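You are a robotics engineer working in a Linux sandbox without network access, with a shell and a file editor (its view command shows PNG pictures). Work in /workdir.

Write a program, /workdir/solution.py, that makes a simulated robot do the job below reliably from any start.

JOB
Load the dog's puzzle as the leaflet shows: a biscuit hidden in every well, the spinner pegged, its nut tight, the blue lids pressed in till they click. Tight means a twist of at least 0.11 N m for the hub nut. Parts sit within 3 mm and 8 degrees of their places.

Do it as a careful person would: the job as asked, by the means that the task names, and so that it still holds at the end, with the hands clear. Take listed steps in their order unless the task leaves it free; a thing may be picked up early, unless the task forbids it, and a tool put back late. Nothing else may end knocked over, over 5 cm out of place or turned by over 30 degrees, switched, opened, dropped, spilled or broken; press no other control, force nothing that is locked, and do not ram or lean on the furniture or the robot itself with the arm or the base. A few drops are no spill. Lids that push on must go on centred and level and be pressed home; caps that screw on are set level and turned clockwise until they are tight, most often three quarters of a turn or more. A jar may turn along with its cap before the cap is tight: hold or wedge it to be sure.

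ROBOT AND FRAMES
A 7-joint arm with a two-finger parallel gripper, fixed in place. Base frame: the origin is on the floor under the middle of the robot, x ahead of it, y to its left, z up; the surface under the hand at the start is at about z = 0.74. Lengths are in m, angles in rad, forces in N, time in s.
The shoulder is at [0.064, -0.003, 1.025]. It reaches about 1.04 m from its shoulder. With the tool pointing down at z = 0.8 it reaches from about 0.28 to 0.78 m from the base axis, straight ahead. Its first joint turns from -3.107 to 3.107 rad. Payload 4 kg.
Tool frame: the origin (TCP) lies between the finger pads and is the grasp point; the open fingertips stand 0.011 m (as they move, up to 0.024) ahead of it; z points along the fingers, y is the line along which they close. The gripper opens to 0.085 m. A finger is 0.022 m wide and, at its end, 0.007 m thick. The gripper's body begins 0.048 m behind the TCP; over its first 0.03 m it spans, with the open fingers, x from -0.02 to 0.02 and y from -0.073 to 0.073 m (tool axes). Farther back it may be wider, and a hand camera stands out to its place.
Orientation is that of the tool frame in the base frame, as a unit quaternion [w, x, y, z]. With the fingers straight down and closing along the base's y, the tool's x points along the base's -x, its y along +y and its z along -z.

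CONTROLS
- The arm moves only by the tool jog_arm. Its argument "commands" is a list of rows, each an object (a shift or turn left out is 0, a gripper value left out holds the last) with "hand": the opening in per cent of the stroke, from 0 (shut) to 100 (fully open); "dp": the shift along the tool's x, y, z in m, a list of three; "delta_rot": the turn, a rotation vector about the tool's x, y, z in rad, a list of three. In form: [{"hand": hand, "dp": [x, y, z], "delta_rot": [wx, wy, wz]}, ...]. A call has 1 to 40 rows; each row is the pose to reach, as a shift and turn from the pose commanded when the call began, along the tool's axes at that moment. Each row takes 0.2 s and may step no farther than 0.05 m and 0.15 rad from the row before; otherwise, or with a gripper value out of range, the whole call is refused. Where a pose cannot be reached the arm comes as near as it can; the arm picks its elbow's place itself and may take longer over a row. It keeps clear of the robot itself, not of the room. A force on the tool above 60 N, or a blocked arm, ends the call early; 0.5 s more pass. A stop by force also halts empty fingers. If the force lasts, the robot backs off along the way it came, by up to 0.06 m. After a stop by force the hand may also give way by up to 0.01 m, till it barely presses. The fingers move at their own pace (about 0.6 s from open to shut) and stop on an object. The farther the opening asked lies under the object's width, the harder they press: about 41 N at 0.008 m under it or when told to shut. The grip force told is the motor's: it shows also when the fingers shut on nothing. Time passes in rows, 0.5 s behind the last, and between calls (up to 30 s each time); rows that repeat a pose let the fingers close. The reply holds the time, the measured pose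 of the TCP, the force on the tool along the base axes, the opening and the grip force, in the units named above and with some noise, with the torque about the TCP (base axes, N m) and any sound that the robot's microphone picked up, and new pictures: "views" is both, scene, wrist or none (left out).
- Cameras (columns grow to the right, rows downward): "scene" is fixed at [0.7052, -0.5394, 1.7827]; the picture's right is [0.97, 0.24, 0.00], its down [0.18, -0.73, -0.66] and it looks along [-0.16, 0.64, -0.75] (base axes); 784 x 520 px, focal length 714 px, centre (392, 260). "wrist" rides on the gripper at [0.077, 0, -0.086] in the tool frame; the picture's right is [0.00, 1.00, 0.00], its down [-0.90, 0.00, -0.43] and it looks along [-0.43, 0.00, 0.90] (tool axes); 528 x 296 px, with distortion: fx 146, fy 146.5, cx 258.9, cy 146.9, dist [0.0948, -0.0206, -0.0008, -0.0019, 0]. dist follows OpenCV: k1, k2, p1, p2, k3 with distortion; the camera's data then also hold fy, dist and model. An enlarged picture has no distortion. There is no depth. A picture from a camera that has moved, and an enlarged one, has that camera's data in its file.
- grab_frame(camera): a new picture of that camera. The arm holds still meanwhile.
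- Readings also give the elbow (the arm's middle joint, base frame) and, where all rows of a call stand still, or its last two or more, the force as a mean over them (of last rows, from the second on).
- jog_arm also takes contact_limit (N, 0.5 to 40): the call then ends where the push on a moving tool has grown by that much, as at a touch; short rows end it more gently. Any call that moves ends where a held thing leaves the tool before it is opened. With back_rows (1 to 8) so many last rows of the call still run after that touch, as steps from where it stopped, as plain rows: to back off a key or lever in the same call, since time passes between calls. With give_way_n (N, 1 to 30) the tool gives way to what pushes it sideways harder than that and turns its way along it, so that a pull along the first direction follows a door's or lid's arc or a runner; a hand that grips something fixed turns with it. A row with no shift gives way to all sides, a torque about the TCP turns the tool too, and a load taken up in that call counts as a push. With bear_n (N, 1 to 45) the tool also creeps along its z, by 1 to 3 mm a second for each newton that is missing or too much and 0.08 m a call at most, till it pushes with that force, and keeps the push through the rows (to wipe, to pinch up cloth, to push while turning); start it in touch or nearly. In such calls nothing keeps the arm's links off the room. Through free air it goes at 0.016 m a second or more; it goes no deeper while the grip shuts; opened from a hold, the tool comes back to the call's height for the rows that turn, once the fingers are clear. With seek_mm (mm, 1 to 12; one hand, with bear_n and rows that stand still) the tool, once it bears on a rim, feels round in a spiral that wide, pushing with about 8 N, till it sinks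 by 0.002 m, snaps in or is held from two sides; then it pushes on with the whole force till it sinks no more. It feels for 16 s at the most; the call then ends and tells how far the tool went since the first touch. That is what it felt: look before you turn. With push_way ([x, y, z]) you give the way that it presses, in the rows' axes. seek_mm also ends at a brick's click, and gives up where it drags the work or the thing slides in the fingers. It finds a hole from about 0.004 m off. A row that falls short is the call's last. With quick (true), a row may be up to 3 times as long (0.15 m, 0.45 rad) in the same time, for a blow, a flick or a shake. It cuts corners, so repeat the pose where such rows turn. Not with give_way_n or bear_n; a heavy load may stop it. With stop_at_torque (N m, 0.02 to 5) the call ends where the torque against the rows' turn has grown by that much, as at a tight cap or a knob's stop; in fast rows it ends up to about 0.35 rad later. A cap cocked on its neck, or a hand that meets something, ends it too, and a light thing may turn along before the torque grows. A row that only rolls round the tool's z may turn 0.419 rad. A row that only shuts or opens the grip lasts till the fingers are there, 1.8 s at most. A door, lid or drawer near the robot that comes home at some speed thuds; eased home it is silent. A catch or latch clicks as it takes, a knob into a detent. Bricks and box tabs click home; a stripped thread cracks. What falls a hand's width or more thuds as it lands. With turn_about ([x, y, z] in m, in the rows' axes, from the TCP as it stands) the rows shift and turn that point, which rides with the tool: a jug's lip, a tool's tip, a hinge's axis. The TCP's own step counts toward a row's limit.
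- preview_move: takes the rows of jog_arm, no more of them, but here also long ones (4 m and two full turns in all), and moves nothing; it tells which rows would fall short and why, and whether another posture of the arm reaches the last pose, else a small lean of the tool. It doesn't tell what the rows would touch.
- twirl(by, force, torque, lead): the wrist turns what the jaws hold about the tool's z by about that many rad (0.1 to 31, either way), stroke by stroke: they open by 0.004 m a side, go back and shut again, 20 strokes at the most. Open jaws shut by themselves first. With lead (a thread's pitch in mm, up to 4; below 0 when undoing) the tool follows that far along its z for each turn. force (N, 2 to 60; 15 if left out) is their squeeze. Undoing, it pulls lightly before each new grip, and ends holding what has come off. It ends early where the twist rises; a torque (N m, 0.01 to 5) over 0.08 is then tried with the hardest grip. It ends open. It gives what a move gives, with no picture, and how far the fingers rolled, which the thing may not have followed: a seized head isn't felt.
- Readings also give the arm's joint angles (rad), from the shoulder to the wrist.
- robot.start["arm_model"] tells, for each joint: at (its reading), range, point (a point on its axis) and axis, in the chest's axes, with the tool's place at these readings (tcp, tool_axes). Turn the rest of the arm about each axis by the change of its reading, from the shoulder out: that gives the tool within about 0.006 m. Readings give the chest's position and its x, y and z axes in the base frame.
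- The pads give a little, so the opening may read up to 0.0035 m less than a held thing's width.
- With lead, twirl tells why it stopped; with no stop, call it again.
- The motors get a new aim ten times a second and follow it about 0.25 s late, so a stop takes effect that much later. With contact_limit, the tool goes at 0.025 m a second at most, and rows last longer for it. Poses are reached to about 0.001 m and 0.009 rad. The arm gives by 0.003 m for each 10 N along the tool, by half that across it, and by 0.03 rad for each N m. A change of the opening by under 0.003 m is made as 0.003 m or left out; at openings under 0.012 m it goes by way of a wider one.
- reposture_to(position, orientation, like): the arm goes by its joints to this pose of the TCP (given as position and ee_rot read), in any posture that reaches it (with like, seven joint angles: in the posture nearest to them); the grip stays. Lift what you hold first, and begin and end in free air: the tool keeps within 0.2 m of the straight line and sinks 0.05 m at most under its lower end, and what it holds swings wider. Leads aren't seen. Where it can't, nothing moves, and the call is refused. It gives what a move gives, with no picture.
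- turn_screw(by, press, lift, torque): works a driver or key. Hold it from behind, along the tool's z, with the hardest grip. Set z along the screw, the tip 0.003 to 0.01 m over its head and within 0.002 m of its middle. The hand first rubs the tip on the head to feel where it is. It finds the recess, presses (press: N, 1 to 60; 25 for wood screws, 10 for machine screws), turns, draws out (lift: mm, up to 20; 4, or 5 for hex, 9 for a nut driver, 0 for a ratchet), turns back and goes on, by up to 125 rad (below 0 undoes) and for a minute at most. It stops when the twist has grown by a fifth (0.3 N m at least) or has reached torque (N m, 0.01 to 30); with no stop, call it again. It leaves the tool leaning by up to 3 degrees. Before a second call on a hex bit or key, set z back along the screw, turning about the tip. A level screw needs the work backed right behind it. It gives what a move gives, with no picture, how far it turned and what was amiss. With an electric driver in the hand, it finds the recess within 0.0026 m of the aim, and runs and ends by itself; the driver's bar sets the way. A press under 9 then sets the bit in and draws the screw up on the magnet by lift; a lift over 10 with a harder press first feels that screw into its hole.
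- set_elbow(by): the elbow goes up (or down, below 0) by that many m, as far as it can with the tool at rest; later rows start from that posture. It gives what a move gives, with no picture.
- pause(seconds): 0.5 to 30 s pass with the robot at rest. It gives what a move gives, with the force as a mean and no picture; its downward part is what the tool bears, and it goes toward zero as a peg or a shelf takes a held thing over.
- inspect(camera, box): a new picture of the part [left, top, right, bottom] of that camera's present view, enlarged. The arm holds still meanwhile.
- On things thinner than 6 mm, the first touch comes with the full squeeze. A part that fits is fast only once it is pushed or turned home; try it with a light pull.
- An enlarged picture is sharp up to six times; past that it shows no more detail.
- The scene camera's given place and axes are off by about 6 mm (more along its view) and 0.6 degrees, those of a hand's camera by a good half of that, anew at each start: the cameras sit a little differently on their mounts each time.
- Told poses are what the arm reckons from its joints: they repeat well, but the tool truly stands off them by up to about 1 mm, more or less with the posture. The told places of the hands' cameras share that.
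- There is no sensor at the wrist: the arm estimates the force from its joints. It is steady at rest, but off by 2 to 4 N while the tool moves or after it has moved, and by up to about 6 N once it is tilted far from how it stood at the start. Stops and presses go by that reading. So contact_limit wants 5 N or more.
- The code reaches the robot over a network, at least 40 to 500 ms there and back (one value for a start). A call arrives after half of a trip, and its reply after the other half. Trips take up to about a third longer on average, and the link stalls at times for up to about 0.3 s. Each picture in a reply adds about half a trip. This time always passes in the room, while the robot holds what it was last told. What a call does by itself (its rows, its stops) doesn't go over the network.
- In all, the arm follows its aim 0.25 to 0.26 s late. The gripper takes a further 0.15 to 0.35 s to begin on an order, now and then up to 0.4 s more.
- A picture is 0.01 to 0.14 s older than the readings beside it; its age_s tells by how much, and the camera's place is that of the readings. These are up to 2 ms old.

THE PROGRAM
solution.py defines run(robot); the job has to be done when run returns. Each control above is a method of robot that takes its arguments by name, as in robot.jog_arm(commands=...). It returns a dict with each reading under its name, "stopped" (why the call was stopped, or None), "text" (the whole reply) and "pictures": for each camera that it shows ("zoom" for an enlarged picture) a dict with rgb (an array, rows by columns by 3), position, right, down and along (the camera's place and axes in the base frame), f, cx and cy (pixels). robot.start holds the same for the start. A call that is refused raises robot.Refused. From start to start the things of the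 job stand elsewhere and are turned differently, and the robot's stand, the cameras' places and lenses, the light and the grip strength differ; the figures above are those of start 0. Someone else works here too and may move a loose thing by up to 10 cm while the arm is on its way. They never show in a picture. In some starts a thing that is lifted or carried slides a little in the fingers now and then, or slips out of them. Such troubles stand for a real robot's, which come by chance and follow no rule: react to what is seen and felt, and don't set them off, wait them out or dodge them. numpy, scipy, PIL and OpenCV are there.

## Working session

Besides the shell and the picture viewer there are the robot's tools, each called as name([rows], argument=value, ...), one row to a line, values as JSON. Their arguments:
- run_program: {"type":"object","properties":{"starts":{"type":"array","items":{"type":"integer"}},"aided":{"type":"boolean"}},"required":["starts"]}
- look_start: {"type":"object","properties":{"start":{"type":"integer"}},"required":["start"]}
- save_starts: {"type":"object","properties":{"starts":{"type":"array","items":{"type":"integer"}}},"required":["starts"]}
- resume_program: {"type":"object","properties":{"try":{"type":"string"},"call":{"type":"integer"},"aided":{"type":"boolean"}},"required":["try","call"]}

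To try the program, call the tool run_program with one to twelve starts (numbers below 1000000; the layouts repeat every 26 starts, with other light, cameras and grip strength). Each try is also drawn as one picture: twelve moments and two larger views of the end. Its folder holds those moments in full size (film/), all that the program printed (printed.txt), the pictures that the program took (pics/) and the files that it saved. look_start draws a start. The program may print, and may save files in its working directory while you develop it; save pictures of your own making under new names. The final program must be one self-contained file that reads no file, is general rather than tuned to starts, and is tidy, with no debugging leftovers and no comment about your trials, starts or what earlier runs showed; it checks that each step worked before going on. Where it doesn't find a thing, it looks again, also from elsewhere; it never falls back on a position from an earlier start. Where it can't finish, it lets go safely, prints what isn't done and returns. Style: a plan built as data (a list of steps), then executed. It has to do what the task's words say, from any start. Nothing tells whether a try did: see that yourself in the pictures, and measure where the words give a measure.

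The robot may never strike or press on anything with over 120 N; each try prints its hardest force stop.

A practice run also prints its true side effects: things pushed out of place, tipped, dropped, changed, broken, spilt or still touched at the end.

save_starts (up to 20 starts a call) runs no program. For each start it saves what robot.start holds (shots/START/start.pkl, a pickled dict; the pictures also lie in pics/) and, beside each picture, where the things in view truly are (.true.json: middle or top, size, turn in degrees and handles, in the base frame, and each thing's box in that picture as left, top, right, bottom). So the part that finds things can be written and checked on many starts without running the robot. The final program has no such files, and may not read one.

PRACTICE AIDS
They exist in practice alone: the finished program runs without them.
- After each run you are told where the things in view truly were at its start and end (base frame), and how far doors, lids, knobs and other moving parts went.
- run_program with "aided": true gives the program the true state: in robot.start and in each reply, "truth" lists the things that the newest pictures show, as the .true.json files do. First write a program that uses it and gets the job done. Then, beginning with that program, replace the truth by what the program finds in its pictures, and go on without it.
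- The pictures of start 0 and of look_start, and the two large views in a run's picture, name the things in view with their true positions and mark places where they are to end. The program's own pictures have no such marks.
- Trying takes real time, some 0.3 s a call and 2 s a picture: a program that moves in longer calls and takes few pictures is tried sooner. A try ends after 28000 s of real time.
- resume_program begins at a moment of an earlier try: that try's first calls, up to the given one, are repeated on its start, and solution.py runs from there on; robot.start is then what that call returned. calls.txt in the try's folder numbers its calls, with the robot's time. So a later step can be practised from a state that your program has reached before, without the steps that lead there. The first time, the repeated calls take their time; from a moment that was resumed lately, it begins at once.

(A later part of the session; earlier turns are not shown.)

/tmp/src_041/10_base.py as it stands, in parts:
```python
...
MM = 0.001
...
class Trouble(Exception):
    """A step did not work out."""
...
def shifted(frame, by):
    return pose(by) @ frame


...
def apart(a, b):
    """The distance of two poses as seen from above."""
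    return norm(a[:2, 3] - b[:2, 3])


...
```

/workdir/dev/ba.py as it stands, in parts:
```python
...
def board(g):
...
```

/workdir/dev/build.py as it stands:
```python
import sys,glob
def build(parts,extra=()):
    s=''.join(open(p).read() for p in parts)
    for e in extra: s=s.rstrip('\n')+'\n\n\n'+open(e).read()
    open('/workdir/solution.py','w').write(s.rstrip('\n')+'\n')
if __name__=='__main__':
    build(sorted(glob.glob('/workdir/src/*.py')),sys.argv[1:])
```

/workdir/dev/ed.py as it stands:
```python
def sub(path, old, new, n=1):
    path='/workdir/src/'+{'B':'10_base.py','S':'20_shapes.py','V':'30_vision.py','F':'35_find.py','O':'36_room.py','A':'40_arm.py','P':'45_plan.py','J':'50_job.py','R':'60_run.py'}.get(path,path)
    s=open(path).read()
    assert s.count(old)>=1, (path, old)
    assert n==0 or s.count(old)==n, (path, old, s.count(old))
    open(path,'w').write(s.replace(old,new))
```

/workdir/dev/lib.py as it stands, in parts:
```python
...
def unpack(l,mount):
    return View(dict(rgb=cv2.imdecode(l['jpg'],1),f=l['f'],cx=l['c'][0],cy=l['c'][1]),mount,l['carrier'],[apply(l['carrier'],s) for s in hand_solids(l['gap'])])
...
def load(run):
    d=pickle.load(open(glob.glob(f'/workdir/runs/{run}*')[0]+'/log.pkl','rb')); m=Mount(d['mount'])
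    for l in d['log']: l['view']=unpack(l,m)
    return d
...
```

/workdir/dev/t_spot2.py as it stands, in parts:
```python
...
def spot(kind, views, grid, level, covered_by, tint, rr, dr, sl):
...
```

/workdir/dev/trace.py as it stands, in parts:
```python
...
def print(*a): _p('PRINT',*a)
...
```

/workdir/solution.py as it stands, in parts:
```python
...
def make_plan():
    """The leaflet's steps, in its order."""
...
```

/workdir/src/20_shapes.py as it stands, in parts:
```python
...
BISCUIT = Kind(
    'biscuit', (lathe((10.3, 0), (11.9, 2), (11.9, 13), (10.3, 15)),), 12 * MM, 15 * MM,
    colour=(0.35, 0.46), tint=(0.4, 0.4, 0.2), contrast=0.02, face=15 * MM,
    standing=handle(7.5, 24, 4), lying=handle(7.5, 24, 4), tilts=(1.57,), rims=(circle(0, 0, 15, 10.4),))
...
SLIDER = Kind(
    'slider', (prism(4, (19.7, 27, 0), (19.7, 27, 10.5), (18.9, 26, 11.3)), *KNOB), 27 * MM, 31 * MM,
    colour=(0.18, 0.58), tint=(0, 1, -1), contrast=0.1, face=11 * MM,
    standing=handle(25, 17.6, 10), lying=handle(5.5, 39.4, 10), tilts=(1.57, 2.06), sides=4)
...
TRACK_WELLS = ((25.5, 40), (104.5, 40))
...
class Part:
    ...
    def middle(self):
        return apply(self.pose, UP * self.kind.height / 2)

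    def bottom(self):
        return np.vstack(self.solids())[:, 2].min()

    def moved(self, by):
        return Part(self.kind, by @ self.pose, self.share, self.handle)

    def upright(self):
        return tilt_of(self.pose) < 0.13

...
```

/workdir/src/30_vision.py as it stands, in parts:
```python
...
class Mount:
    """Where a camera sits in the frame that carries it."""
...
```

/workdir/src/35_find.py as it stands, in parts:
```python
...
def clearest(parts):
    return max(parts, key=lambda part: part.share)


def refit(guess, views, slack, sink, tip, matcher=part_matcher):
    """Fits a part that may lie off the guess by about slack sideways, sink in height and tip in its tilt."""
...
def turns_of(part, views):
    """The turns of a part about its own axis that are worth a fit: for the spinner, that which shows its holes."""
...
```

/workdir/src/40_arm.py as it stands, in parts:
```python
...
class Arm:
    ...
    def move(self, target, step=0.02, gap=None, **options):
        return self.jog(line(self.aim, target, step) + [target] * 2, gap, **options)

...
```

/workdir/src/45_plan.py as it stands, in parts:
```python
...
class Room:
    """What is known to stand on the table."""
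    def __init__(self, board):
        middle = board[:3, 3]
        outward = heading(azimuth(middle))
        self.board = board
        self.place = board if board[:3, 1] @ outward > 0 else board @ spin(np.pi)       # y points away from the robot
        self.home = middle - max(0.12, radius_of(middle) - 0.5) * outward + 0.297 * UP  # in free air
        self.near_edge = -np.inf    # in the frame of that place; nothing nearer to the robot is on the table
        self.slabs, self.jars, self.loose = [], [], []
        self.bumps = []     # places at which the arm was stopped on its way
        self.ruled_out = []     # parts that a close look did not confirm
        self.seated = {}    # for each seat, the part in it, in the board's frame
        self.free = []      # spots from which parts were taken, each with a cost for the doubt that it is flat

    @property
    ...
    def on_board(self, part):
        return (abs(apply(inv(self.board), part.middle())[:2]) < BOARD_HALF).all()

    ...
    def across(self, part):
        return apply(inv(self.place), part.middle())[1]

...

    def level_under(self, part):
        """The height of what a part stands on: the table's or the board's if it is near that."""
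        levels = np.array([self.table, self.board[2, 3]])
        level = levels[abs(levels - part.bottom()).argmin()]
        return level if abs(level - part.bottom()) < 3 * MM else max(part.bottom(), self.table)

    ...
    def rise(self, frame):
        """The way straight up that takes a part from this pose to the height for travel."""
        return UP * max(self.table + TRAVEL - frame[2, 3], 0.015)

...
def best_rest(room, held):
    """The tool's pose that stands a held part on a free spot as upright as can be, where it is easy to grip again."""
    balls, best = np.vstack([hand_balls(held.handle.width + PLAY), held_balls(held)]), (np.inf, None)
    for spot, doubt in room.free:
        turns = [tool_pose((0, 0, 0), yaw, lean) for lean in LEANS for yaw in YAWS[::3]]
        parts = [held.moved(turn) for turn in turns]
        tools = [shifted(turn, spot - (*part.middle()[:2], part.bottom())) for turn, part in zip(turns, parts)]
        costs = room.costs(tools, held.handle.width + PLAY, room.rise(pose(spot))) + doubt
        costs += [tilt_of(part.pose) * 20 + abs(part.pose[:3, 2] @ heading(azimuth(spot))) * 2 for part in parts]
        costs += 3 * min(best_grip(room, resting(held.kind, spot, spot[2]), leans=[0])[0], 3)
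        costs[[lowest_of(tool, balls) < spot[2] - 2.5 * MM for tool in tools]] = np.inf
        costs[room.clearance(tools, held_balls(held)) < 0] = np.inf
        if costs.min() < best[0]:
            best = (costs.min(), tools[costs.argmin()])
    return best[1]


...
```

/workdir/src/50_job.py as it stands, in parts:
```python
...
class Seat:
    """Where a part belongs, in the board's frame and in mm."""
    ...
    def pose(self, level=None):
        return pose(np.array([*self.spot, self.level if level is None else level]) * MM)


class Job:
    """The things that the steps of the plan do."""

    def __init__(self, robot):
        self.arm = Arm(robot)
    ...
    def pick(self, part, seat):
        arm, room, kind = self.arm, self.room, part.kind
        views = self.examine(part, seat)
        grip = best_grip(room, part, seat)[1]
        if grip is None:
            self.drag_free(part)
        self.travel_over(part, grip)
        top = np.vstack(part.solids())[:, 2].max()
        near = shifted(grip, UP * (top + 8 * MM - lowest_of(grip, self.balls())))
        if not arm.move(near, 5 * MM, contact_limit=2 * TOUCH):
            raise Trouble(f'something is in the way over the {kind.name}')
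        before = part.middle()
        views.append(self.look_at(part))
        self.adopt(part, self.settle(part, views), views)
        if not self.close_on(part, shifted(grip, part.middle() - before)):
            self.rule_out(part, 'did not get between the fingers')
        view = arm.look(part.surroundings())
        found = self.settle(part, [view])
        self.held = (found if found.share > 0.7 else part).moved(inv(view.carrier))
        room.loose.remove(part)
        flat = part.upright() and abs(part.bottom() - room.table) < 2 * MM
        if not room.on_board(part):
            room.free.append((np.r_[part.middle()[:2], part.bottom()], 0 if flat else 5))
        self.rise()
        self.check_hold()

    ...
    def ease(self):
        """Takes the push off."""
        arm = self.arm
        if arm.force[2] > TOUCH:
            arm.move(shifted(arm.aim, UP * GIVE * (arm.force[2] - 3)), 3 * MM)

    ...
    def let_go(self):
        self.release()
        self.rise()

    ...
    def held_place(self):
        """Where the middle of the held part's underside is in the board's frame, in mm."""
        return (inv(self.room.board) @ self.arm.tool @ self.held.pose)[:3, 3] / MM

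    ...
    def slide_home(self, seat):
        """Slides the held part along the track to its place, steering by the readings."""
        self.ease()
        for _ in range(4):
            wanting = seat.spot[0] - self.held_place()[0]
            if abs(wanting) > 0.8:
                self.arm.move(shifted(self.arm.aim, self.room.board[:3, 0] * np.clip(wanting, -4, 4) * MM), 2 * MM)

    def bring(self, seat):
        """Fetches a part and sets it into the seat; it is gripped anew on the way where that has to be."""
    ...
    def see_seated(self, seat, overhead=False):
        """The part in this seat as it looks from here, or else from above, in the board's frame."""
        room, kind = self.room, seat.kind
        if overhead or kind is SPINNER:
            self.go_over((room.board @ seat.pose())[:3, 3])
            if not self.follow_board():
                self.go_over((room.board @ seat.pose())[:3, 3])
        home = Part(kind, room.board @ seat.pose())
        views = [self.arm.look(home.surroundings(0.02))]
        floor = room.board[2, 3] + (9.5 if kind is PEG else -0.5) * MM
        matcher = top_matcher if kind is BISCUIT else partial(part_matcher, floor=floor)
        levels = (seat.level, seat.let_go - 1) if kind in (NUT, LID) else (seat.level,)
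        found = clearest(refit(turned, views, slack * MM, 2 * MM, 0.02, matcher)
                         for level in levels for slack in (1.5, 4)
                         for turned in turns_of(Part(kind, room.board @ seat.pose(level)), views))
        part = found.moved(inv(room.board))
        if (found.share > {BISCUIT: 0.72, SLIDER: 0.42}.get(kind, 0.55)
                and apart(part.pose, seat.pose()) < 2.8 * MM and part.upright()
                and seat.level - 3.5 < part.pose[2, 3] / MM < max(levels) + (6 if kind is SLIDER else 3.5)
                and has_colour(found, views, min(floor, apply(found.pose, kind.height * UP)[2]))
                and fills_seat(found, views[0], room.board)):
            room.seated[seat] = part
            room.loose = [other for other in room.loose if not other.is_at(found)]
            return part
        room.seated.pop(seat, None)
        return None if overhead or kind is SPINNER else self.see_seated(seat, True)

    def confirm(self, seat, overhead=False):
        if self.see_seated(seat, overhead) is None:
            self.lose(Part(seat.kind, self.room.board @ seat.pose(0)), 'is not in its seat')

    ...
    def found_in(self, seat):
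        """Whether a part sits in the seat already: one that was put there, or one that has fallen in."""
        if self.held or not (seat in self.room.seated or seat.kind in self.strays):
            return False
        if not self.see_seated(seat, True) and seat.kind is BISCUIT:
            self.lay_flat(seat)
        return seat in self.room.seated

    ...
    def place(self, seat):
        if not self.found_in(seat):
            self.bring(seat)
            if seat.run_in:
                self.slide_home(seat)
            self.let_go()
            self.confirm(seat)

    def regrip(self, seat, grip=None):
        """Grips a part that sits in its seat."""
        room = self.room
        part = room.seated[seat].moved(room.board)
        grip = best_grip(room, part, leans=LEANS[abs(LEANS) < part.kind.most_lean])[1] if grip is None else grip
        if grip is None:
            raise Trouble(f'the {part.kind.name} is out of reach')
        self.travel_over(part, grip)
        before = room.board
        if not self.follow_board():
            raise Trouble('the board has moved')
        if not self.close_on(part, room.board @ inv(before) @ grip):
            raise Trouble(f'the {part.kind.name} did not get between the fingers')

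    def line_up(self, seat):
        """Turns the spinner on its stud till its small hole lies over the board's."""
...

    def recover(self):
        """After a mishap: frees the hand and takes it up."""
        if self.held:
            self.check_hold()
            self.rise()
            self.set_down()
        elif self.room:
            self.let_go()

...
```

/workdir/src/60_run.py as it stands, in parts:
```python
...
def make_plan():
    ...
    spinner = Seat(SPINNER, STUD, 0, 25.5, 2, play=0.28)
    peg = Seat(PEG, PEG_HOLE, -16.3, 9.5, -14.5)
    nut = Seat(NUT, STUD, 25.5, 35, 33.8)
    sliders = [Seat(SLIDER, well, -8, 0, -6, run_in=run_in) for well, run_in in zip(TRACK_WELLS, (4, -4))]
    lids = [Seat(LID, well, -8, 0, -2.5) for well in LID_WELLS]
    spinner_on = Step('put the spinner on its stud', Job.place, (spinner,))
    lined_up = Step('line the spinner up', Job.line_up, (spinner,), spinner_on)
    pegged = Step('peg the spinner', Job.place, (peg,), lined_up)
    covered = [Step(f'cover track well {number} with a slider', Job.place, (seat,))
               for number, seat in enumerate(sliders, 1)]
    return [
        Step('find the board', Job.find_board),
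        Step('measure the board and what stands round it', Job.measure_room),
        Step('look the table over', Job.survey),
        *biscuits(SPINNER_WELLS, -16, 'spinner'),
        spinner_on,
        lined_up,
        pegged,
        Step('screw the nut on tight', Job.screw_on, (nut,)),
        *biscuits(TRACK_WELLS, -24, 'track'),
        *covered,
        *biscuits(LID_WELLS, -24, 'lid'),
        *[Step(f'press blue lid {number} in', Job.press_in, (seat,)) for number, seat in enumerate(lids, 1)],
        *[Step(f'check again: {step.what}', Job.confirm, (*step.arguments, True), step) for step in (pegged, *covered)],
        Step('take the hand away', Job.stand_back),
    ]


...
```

View /workdir/tmp/m.png

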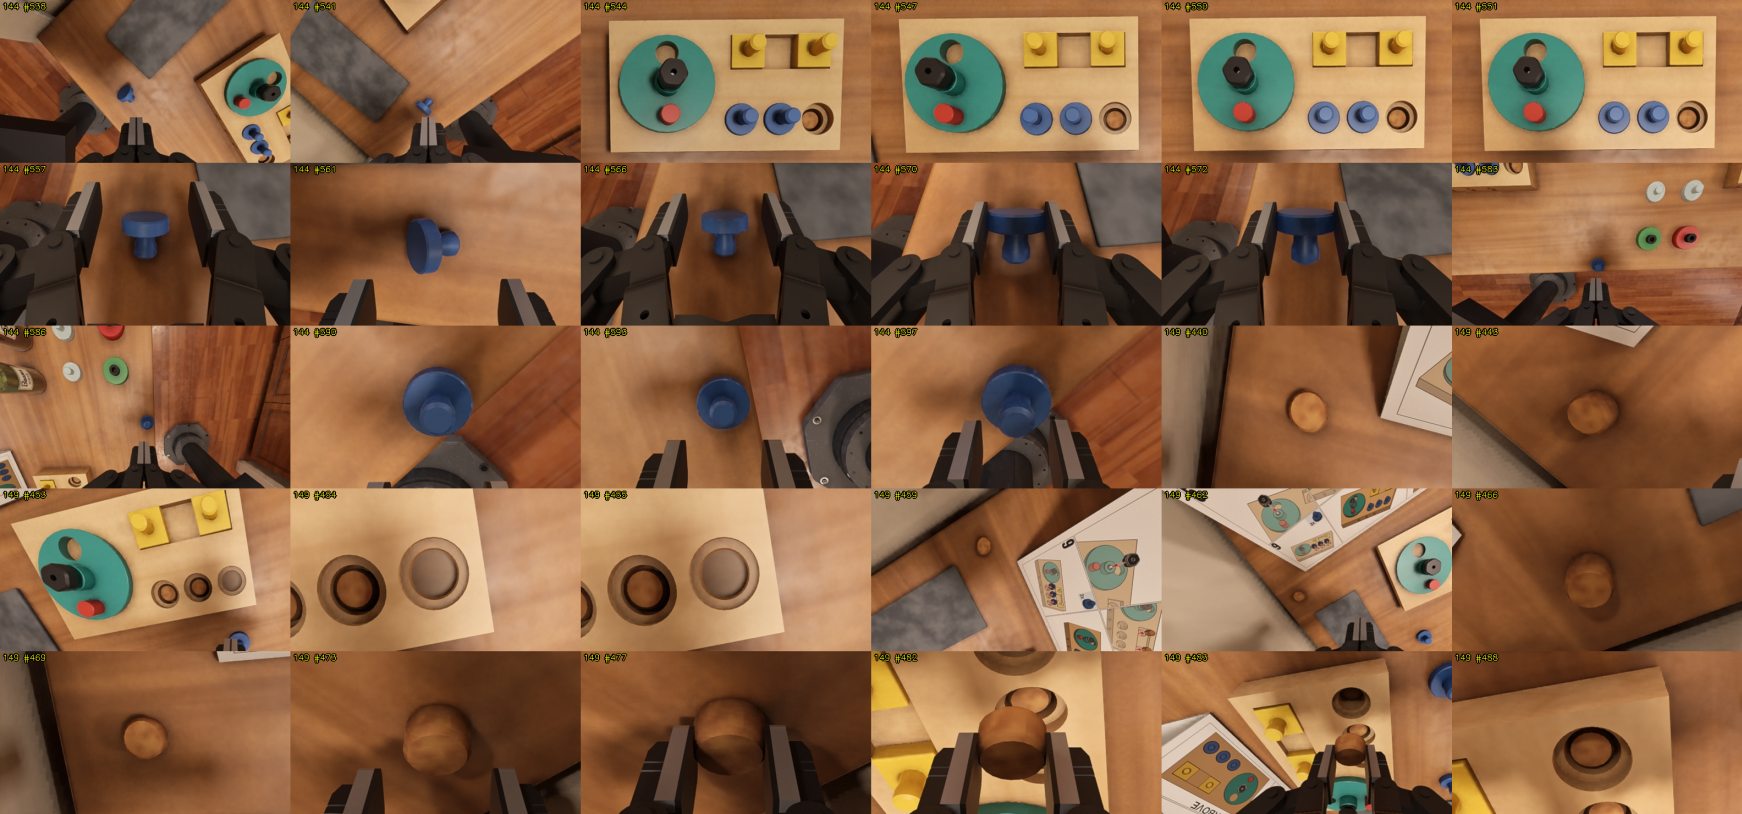

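```bash
cd /workdir && rm -rf /tmp/src_042 && cp -r src /tmp/src_042 && python - <<'EOF'
exec(open('dev/ed.py').read())
sub('J', '{BISCUIT: 0.72, SLIDER: 0.42}', '{BISCUIT: 0.76, SLIDER: 0.42}')
sub('J', '''        flat = part.upright() and abs(part.bottom() - room.table) < 2 * MM
        if not room.on_board(part):
            room.free.append((np.r_[part.middle()[:2], part.bottom()], 0 if flat else 5))
''', '''        if not room.on_board(part):
            room.note_free(part)
''')
sub('P', '''        self.free = []      # spots from which parts were taken, each with a cost for the doubt that it is flat
''', '''        self.free = []      # spots from which parts were taken, each with a cost
''')
sub('P', '''    def level_under(self, part):''', '''    def note_free(self, part):
        """Notes the spot of a part that is taken. It costs more if it may not be flat or lies near the table's edge."""
        flat = part.upright() and abs(part.bottom() - self.table) < 2 * MM
        cost = (0 if flat else 5) + 50 * max(0, self.near_edge + 0.16 - self.across(part))
        self.free.append((np.r_[part.middle()[:2], part.bottom()], cost))

    def level_under(self, part):''')
sub('P', '''    for spot, doubt in room.free:''', '''    for spot, cost in room.free:''')
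sub('P', '''room.rise(pose(spot))) + doubt''', '''room.rise(pose(spot))) + cost''')
sub('J', '''            self.bring(seat)
            if seat.run_in:
                self.slide_home(seat)
            self.let_go()
            self.confirm(seat)

''', '''            self.bring(seat)
            self.let_go()
            self.confirm(seat)

    def slide_on(self, seat):
        """Sets a slider into the track and slides it over its well. It gets a nudge if it is seen to be short of it."""
        if self.found_in(seat):
            return
        self.bring(seat)
        self.slide_home(seat)
        self.let_go()
        self.confirm(seat)
        way = -np.sign(seat.run_in)
        wanting = way * (seat.spot[0] * MM - self.room.seated[seat].pose[0, 3])
        if wanting > 1.2 * MM:
            self.regrip(seat)
            self.arm.move(shifted(self.arm.aim, way * (wanting + 0.5 * MM) * self.room.board[:3, 0]), 1 * MM)
            self.let_go()
            self.confirm(seat)

''')
sub('R', "with a slider', Job.place, (seat,))", "with a slider', Job.slide_on, (seat,))")
EOF
cat > dev/e_short.py <<'EOF'
def _short(self,seat):
    self.ease(); goal=seat.spot[0]+np.sign(seat.run_in)*_SHORT[seat.spot[0]>60]
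    for _ in range(4):
        wanting=goal-self.held_place()[0]
        if abs(wanting)>0.3: self.arm.move(shifted(self.arm.aim,self.room.board[:3,0]*np.clip(wanting,-4,4)*MM),2*MM)
Job.slide_home=_short
_SHORT=(2.3,2.0)
EOF
python dev/mkres.py 040_start107 253 'track well 2 with' dev/e_short.py; awk 'length>120{print FILENAME": "FNR": "length}' src/*.py
```

```text
resume at call 253 cover track well 1 with a slider
```

resume_program(try="040_start107", call=253)

```text
start 107: the program ran to its end; ended at 1818 s after 558 calls; force stops 0; side effects: none; picture: runs/043_start107/film.png
truly, at the start (base frame, m): dog puzzle board middle [0.628, 0.444, 0.774], turned -39.0 degrees; dog biscuit middle [0.554, 0.655, 0.747], turned -30.0 degrees; dog biscuit middle [0.382, 0.618, 0.753], turned -15.0 degrees; dog biscuit middle [0.321, 0.461, 0.753], turned 161.0 degrees; dog biscuit middle [0.43, 0.74, 0.747], turned 24.0 degrees; dog biscuit middle [0.532, 0.331, 0.747], turned -11.0 degrees; dog biscuit middle [0.213, 0.519, 0.747], turned 138.0 degrees; dog biscuit middle [0.339, 0.508, 0.753], turned -44.0 degrees; spinner lid middle [0.845, 0.313, 0.752], turned 156.0 degrees; lock peg middle [0.388, 0.363, 0.761], turned -170.0 degrees; square slider middle [0.642, 0.139, 0.755], turned -1.0 degrees; square slider middle [0.686, 0.085, 0.755], turned 40.0 degrees; hub nut middle [0.493, 0.218, 0.748], turned -140.0 degrees; pop lid middle [0.418, 0.412, 0.755], turned -16.0 degrees; pop lid middle [0.7, 0.186, 0.755], turned -71.0 degrees; pop lid middle [0.575, 0.181, 0.755], turned 22.0 degrees
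truly, at the end (base frame, m): dog puzzle board middle [0.628, 0.444, 0.774], turned -39.0 degrees; dog biscuit middle [0.321, 0.461, 0.753], turned 161.0 degrees; dog biscuit middle [0.213, 0.519, 0.747], turned 138.0 degrees; dog biscuit middle [0.339, 0.508, 0.753], turned -44.0 degrees; spinner lid middle [0.572, 0.489, 0.787], turned -39.0 degrees; lock peg middle [0.549, 0.46, 0.779], turned -178.0 degrees; square slider middle [0.732, 0.412, 0.782], turned 52.0 degrees; square slider middle [0.673, 0.46, 0.782], turned 51.0 degrees; hub nut middle [0.572, 0.489, 0.808], turned -167.0 degrees; pop lid middle [0.418, 0.412, 0.755], turned -16.0 degrees; pop lid middle [0.7, 0.186, 0.755], turned -71.0 degrees; pop lid middle [0.575, 0.181, 0.755], turned 22.0 degrees; serving slate middle [0.366, 0.572, 0.743], turned -45.0 degrees; leaflet middle [0.806, 0.624, 0.873], turned -44.0 degrees; green jar lid middle [0.778, 0.028, 0.754], turned 45.0 degrees; bean jar middle [0.919, 0.184, 0.797], turned -45.0 degrees
 cover track well 2 with a slider: no slider is to be seen
PRINT cover track well 2 with a slider: no slider is to be seen
PRINT cover track well 2 with a slider: no slider is to be seen
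PRINT left 11
```

```bash
cd /workdir && sed -n 1,110p runs/043_start107/trace.txt | cut -c1-190
```

```text
slide_on slider@(25.5, 40) t=706 call=2
  choose -> <slider [686.6  85.2 740.1] [ 0.  -0.  39.8] 0.88>
  pick <slider [686.6  85.2 740.1] [ 0.  -0.  39.8] 0.88> [673.  459.1 767.9] [  0.   -0.  -39.2] t=706 call=2
    #0 examine
    adopt <slider [686.3  84.9 740.4] [ 0.   0.  39.4] 0.85> 
    #1 pick
    adopt <slider [686.4  84.8 740.2] [ 0.   0.  39.2] 0.88> 
    lower True off [ 0.2  0.  -0.3] [-0.1  0.   0. ] part 
    #2 pick
  held [-9.5  0.2 40.9] [  2.5 -14.2 -19.1] gap 0.0172 lean 0.25
  set_in slider@(25.5, 40) t=730 call=12
      #3 measure_held
      slide [-0.2  0.  -1.1] [-0.  -0.1  0.1] 0.98
    measure_held -> True [-9.5  0.1 41. ] [  2.5 -14.2 -18.9] 0.96 
      #4 shares [0.92]
    fit_board [0.3 0.5 0. ] [ 0.   0.  -0.1]
      peck [4. 0.] [30.2 39.9 -4.2] [ 0.3  0.1 89.9] F [-1.1 -1.9 -0.6]
    feel_in -> True
    ! 23 jog_arm {'bear_n': 10} F [-3.4, -3.4, 5.9] gap 0.0172 [30.3 40.1 -8.3] [ 0.3 -0.  89.9]  
  set_in -> True
    #5 see_seated
  see_seated -> <slider [25.4 39.5 -7.8] [-0.1 -0.1  1.1] 0.97> 
slide_on slider@(104.5, 40) t=761 call=30
  choose -> <slider [642.4 139.5 740. ] [ 0.   0.  -0.4] 0.81>
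  pick <slider [642.4 139.5 740. ] [ 0.   0.  -0.4] 0.81> [734.8 409.2 767.9] [  0.    0.  -39.3] t=761 call=30
    #6 examine
    adopt <slider [641.8 139.3 739.9] [ 0.   0.  -0.7] 0.81> 
    #7 pick
    adopt <slider [641.7 139.2 740.1] [ 0.   0.  -0.8] 0.77> 
    lower True off [ 0.2  0.2 -0. ] [-0.1  0.2  0. ] part 
    #8 pick
  held [-13.1   0.   39.8] [  1.7 -20.2  -9.1] gap 0.0176 lean 0.35
  set_in slider@(104.5, 40) t=788 call=41
      #9 measure_held
      slide [-0.  -0.3 -1.2] [-0.1  0.3  0.4] 0.9
    measure_held -> True [-12.9   0.2  39.9] [  1.7 -20.2  -9.4] 0.87 
      #10 shares [0.934]
    fit_board [-0.3 -0.5  0. ] [0.  0.  0.2]
      peck [-4.  0.] [101.4  40.3  -3.6] [-0.  -0.2 90.2] F [-0.8 -1.3 -0.1]
    feel_in -> True
    ! 52 jog_arm {'bear_n': 10} F [-2.9, -2.7, 6.7] gap 0.0172 [101.7  40.5  -8. ] [ 0.1 -0.3 90.2]  
  set_in -> True
    #11 see_seated
        #12 shares [0.775]
      fit_board [ 0.5  0.3 -0. ] [0. 0. 0.]
      #13 see_seated
    see_seated -> None 
  see_seated -> None 
  lose <slider [734.8 409.2 773.9] [  0.    0.  -39.1] 1.00> is not in its seat
PRINT cover track well 2 with a slider: the slider is not in its seat
recover t=824 call=63
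slide_on slider@(104.5, 40) t=824 call=63
      #14 shares [0.774]
    fit_board [-0.  0.  0.] [0. 0. 0.]
    #15 see_seated
  see_seated -> None 
    search_near <slider [734.8 409.2 773.9] [  0.    0.  -39.1] 1.00> t=824 call=65
      #16 search_near
      #17 search_near
      search_board_top slider t=842 call=72
        #18 search_board_top
        #19 search_board_top
        #20 search_board_top
          #21 shares [0.911]
        fit_board [ 0.  -0.6 -0. ] [ 0.  0. -0.]
    survey [1] t=858 call=82
      search_board_top slider t=900 call=100
        #34 search_board_top
        #35 search_board_top
        #36 search_board_top
          #37 shares [0.917]
        fit_board [-0.2  0.2  0. ] [0. 0. 0.]
PRINT cover track well 2 with a slider: no slider is to be seen
recover t=924 call=110
slide_on slider@(104.5, 40) t=924 call=110
      #38 shares [0.75]
    fit_board [0.3 0.2 0. ] [0. 0. 0.]
    #39 see_seated
  see_seated -> None 
    survey [1] t=948 call=114
      search_board_top slider t=972 call=132
        #52 search_board_top
        #53 search_board_top
        #54 search_board_top
          #55 shares [0.909]
        fit_board [-0.4 -0.2  0. ] [ 0.  0. -0.]
PRINT cover track well 2 with a slider: no slider is to be seen
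recover t=992 call=142
slide_on slider@(104.5, 40) t=992 call=142
      #56 shares [0.742]
    fit_board [0.3 0.2 0. ] [0. 0. 0.]
    #57 see_seated
  see_seated -> None 
    survey [1] t=1014 call=146
      search_board_top slider t=1036 call=164
        #70 search_board_top
        #71 search_board_top
        #72 search_board_top
          #73 shares [0.909]
        fit_board [-0.2 -0.2  0. ] [0. 0. 0.]
PRINT cover track well 2 with a slider: no slider is to be seen
recover t=1054 call=174
slide_on slider@(104.5, 40) t=1054 call=174
      #74 shares [0.746]
    fit_board [ 0.2  0.4 -0. ] [ 0.  0. -0.]
    #75 see_seated
  see_seated -> None 
    survey [1] t=1074 call=178
      search_board_top slider t=1096 call=196
        #88 search_board_top
```

```bash
cd /workdir && python - <<'EOF'
exec(open('dev/ed.py').read())
sub('J', '''        return pose(np.array([*self.spot, self.level if level is None else level]) * MM)
''', '''        return pose(np.array([*self.spot, self.level if level is None else level]) * MM)

    def miss(self, part):
        """How far a part in the board's frame is off sideways. On its run-in, a slider is not."""
        x, y = part.pose[:2, 3] / MM - self.spot
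        return np.hypot(x - np.median([0, x, 2 * self.run_in]), y)
''')
sub('J', '''        found = clearest(refit(turned, views, slack * MM, 2 * MM, 0.02, matcher)
                         for level in levels for slack in (1.5, 4)
                         for turned in turns_of(Part(kind, room.board @ seat.pose(level)), views))
        part = found.moved(inv(room.board))
        if (found.share > {BISCUIT: 0.76, SLIDER: 0.42}.get(kind, 0.55)
                and apart(part.pose, seat.pose()) < 2.8 * MM and part.upright()
''', '''        guesses = [Part(kind, room.board @ shifted(seat.pose(level), (along * MM, 0, 0)))
                   for level in levels for along in {0, seat.run_in}]
        found = clearest(refit(turned, views, slack * MM, 2 * MM, 0.02, matcher)
                         for guess in guesses for slack in (1.5, 4) for turned in turns_of(guess, views))
        part = found.moved(inv(room.board))
        if (found.share > {BISCUIT: 0.76, SLIDER: 0.42}.get(kind, 0.55) and seat.miss(part) < 2.8 and part.upright()
''')
s=open('src/50_job.py').read()
a=s.index('    def slide_on(self, seat):'); b=s.index('    def regrip(self')
s=s[:a]+'''    def slide_on(self, seat):
        """Sets a slider into the track and slides it over its well. It gets a nudge if it is seen to be short of it."""
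        fresh = not self.found_in(seat)
        if fresh:
            self.bring(seat)
            self.slide_home(seat)
            self.let_go()
            self.confirm(seat)
        way = -np.sign(seat.run_in)
        wanting = way * (seat.spot[0] * MM - self.room.seated[seat].pose[0, 3])
        if wanting > (1.2 if fresh else 1.9) * MM:
            self.regrip(seat)
            self.arm.move(shifted(self.arm.aim, way * (wanting + 0.5 * MM) * self.room.board[:3, 0]), 1 * MM)
            raise Trouble('the slider was short of its well')

'''+s[b:]
open('src/50_job.py','w').write(s)
sub('J', '''    def recover(self):''', '''    def check_again(self, seat):
        self.confirm(seat, True)
        if apart(self.room.seated[seat].pose, seat.pose()) > 2.8 * MM:
            raise Trouble(f'the {seat.kind.name} is off its place')

    def recover(self):''')
sub('R', "Job.confirm, (*step.arguments, True), step)", "Job.check_again, step.arguments, step)")
EOF
awk 'length>120{print FILENAME": "FNR": "length}' src/*.py
cd dev && cat > t_slider.py <<'EOF'
# see_seated on logged pictures: sliders that are seated, short, or absent
exec(open('/workdir/dev/lib.py').read())
import re,types
SEATS=[Seat(SLIDER,w,-8,0,-6,run_in=r) for w,r in zip(TRACK_WELLS,(4,-4))]
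def judge(v,board,seat):
    job=Job.__new__(Job); job.room=Room(board); job.arm=types.SimpleNamespace(look=lambda *a:v)
    job.go_over=lambda *a:None; job.follow_board=lambda:True
    return job.see_seated(seat,True)
d=load('043_start107')
for i in (5,11,13,15,39):
    l=d['log'][i]; r=judge(l['view'],l['board'],SEATS[i!=5]); print(i,None if r is None else ((r.pose[:3,3]/MM).round(1),round(r.share,2)))
out=[];none=[]
for run in sorted(glob.glob('/workdir/runs/040_*')):
    d=pickle.load(open(run+'/log.pkl','rb')); m=Mount(d['mount'])
    for i,k,x,y in re.findall(r'#(\d+) see_seated\n *see_seated -> <(biscuit|slider) \[ *(\S+) +(\S+)',open(run+'/trace.txt').read()):
        if float(y)<20: continue
        l=d['log'][int(i)]; r=judge(unpack(l,m),l['board'],SEATS[float(x)>60])
        if k=='slider': out.append((float(x),None if r is None else round(float(r.pose[0,3]/MM-float(x)),1)))
        else: none.append(r is None)
print([b for a,b in out]); print('empty tracks rejected',sum(none),'of',len(none))
EOF
python t_slider.py
```

```text
5 (array([25.4, 39.5, -7.8]), np.float64(0.97))
11 (array([101. ,  40.5,  -7.4]), np.float64(0.67))
13 (array([101. ,  39.6,  -6.8]), np.float64(0.88))
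15 (array([101. ,  39.6,  -6.7]), np.float64(0.91))
39 (array([101. ,  39.4,  -7. ]), np.float64(0.89))
[-0.0, -0.0, 0.0, 0.0, 0.0, 0.0, -0.0, 0.0, -0.0, 0.0, 0.0, -0.0, 0.0, -0.0, -0.1, -0.0, 0.0, -0.0, -0.0, 0.0, -0.0, 0.0, -0.0, -0.1, 0.0, 0.0, 0.0, -0.0, 0.0, 0.0, 0.0, -0.0, -0.0, -0.0, -0.0, -0.0, -0.0, -0.0, 0.0, -0.0, -0.0, -0.0, -0.0, 0.0, 0.0, 0.0, -0.0, -0.0, -0.0]
empty tracks rejected 24 of 24
```

```bash
cd /workdir && sed -i 's/^_SHORT=.*/_SHORT=(4.5,2.0)/' dev/e_short.py && python dev/mkres.py 040_start107 253 'track well 2 with' dev/e_short.py
```

```text
resume at call 253 cover track well 1 with a slider
```

resume_program(try="040_start107", call=253)

```text
start 107: the program ran to its end; ended at 895 s after 102 calls; force stops 0; side effects: none; picture: runs/044_start107/film.png
truly, at the start (base frame, m): dog puzzle board middle [0.628, 0.444, 0.774], turned -39.0 degrees; dog biscuit middle [0.554, 0.655, 0.747], turned -30.0 degrees; dog biscuit middle [0.382, 0.618, 0.753], turned -15.0 degrees; dog biscuit middle [0.321, 0.461, 0.753], turned 161.0 degrees; dog biscuit middle [0.43, 0.74, 0.747], turned 24.0 degrees; dog biscuit middle [0.532, 0.331, 0.747], turned -11.0 degrees; dog biscuit middle [0.213, 0.519, 0.747], turned 138.0 degrees; dog biscuit middle [0.339, 0.508, 0.753], turned -44.0 degrees; spinner lid middle [0.845, 0.313, 0.752], turned 156.0 degrees; lock peg middle [0.388, 0.363, 0.761], turned -170.0 degrees; square slider middle [0.642, 0.139, 0.755], turned -1.0 degrees; square slider middle [0.686, 0.085, 0.755], turned 40.0 degrees; hub nut middle [0.493, 0.218, 0.748], turned -140.0 degrees; pop lid middle [0.418, 0.412, 0.755], turned -16.0 degrees; pop lid middle [0.7, 0.186, 0.755], turned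 -71.0 degrees; pop lid middle [0.575, 0.181, 0.755], turned 22.0 degrees
truly, at the end (base frame, m): dog puzzle board middle [0.628, 0.444, 0.774], turned -39.0 degrees; dog biscuit middle [0.321, 0.461, 0.753], turned 161.0 degrees; dog biscuit middle [0.213, 0.519, 0.747], turned 138.0 degrees; dog biscuit middle [0.339, 0.508, 0.753], turned -44.0 degrees; spinner lid middle [0.572, 0.489, 0.787], turned -39.0 degrees; lock peg middle [0.549, 0.46, 0.779], turned -178.0 degrees; square slider middle [0.735, 0.409, 0.782], turned 51.0 degrees; square slider middle [0.673, 0.459, 0.782], turned 51.0 degrees; hub nut middle [0.572, 0.489, 0.808], turned -167.0 degrees; pop lid middle [0.418, 0.412, 0.755], turned -16.0 degrees; pop lid middle [0.7, 0.186, 0.755], turned -71.0 degrees; pop lid middle [0.575, 0.181, 0.755], turned 22.0 degrees; leaflet middle [0.806, 0.624, 0.873], turned -44.0 degrees; bean jar middle [0.919, 0.184, 0.797], turned -45.0 degrees; glass weight middle [0.856, 0.099, 0.754], turned -45.0 degrees; green jar lid middle [0.778, 0.028, 0.754], turned 45.0 degrees
PRINT cover track well 1 with a slider: the slider was short of its well
PRINT cover track well 2 with a slider: the slider was short of its well
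PRINT stopped as asked
```

```bash
cd /workdir && grep -v "#\|fit_board\|adopt\|slide \[" $(ls -d runs/* | tail -1)/trace.txt | cut -c1-170 | head -70
```

```text
slide_on slider@(25.5, 40) t=706 call=2
  choose -> <slider [686.6  85.2 740.1] [ 0.  -0.  39.8] 0.88>
  pick <slider [686.6  85.2 740.1] [ 0.  -0.  39.8] 0.88> [673.  459.1 767.9] [  0.   -0.  -39.2] t=706 call=2
    lower True off [-0.3 -0.3  0.2] [ 0.  -0.1  0.1] part 
  held [-9.3  0.2 40.3] [  2.4 -14.1 -19.1] gap 0.0172 lean 0.25
  set_in slider@(25.5, 40) t=730 call=12
    measure_held -> True [-9.2 -0.  40.4] [  2.5 -14.1 -18.7] 0.84 
      peck [4. 0.] [29.3 40.1 -0.8] [-0.1 -0.1 89.9] F [-2.3 -2.6  3.3]
      peck [3.63 0.34] [28.7 40.7 -0.3] [-0.  -0.  90.1] F [-2.3 -2.5  3.2]
      peck [ 4.06 -0.7 ] [29.6 39.7 -3.6] [-0.2  0.1 90. ] F [ 1.6 -0.5  0. ]
    feel_in -> True
    ! 35 jog_arm {'bear_n': 10} F [-0.4, -0.7, 6.4] gap 0.0172 [29.6 39.8 -8. ] [ 0.2 -0.1 90. ]  
  set_in -> True
  see_seated -> <slider [29.9 39.7 -7. ] [ 0.  -0.   0.9] 0.97> 
  regrip slider@(25.5, 40) t=778 call=43
    lower True off [ 0.1 -0.   0. ] [-0.2  0.   0.1] part 
PRINT cover track well 1 with a slider: the slider was short of its well
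recover t=796 call=51
slide_on slider@(25.5, 40) t=801 call=53
  see_seated -> <slider [25.3 39.7 -4.1] [ 0.   0.1 90.1] 0.90> 
slide_on slider@(104.5, 40) t=804 call=57
  choose -> <slider [642.4 139.5 740. ] [ 0.   0.  -0.4] 0.81>
  pick <slider [642.4 139.5 740. ] [ 0.   0.  -0.4] 0.81> [734.3 409.3 767.9] [  0.    0.  -39.1] t=804 call=57
    lower True off [0.  0.1 0.1] [-0.1 -0.   0. ] part 
  held [-12.8  -0.   39.8] [  1.6 -20.   -9.2] gap 0.0176 lean 0.35
  set_in slider@(104.5, 40) t=832 call=68
    measure_held -> True [-12.4   0.1  40. ] [  1.6 -20.   -9.2] 0.85 
      peck [-4.  0.] [100.6  39.7  -4.2] [-0.1  0.2 90. ] F [ 1.1 -0.1  0.1]
    feel_in -> True
    ! 79 jog_arm {'bear_n': 10} F [-3.5, -2.2, 8.2] gap 0.0172 [100.3  40.4  -7.7] [ 0.1 -0.  90. ]  
  set_in -> True
  see_seated -> <slider [101.9  39.6  -7.7] [-0.  -0.1  1.2] 0.84> 
  regrip slider@(104.5, 40) t=866 call=88
    lower True off [ 0.5 -0.1 -0.2] [ 0.2 -0.1 -0.2] part 
PRINT cover track well 2 with a slider: the slider was short of its well
recover t=885 call=96
slide_on slider@(104.5, 40) t=890 call=98
  see_seated -> <slider [105.1  39.7  -5.5] [ 0.1 -0.1  0.4] 0.87> 
PRINT stopped as asked
real 200
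```

```bash
cd /workdir && python dev/build.py && rm -rf /tmp/src_045 && cp -r src /tmp/src_045 && cp solution.py /tmp/solution_045.py && md5sum solution.py && python -B -c "import solution; print(len(solution.make_plan()))" && grep -n "open(\|pickle\|truth\|_SHORT" solution.py; ls runs | sed 's/.*start//' | sort -nu | tr '\n' ' '
```

```text
81649cd65fdeee44082f983c2347cf33  solution.py
23
0 1 2 3 4 5 6 7 8 9 10 11 12 13 14 15 16 17 18 19 20 21 22 23 24 25 26 27 29 31 33 35 38 43 51 52 53 55 57 62 64 68 71 73 76 77 80 104 105 106 107 108 109 110 111 112 113 121 129 140 141 142 143 144 145 146 147 148 149 150 151 
```

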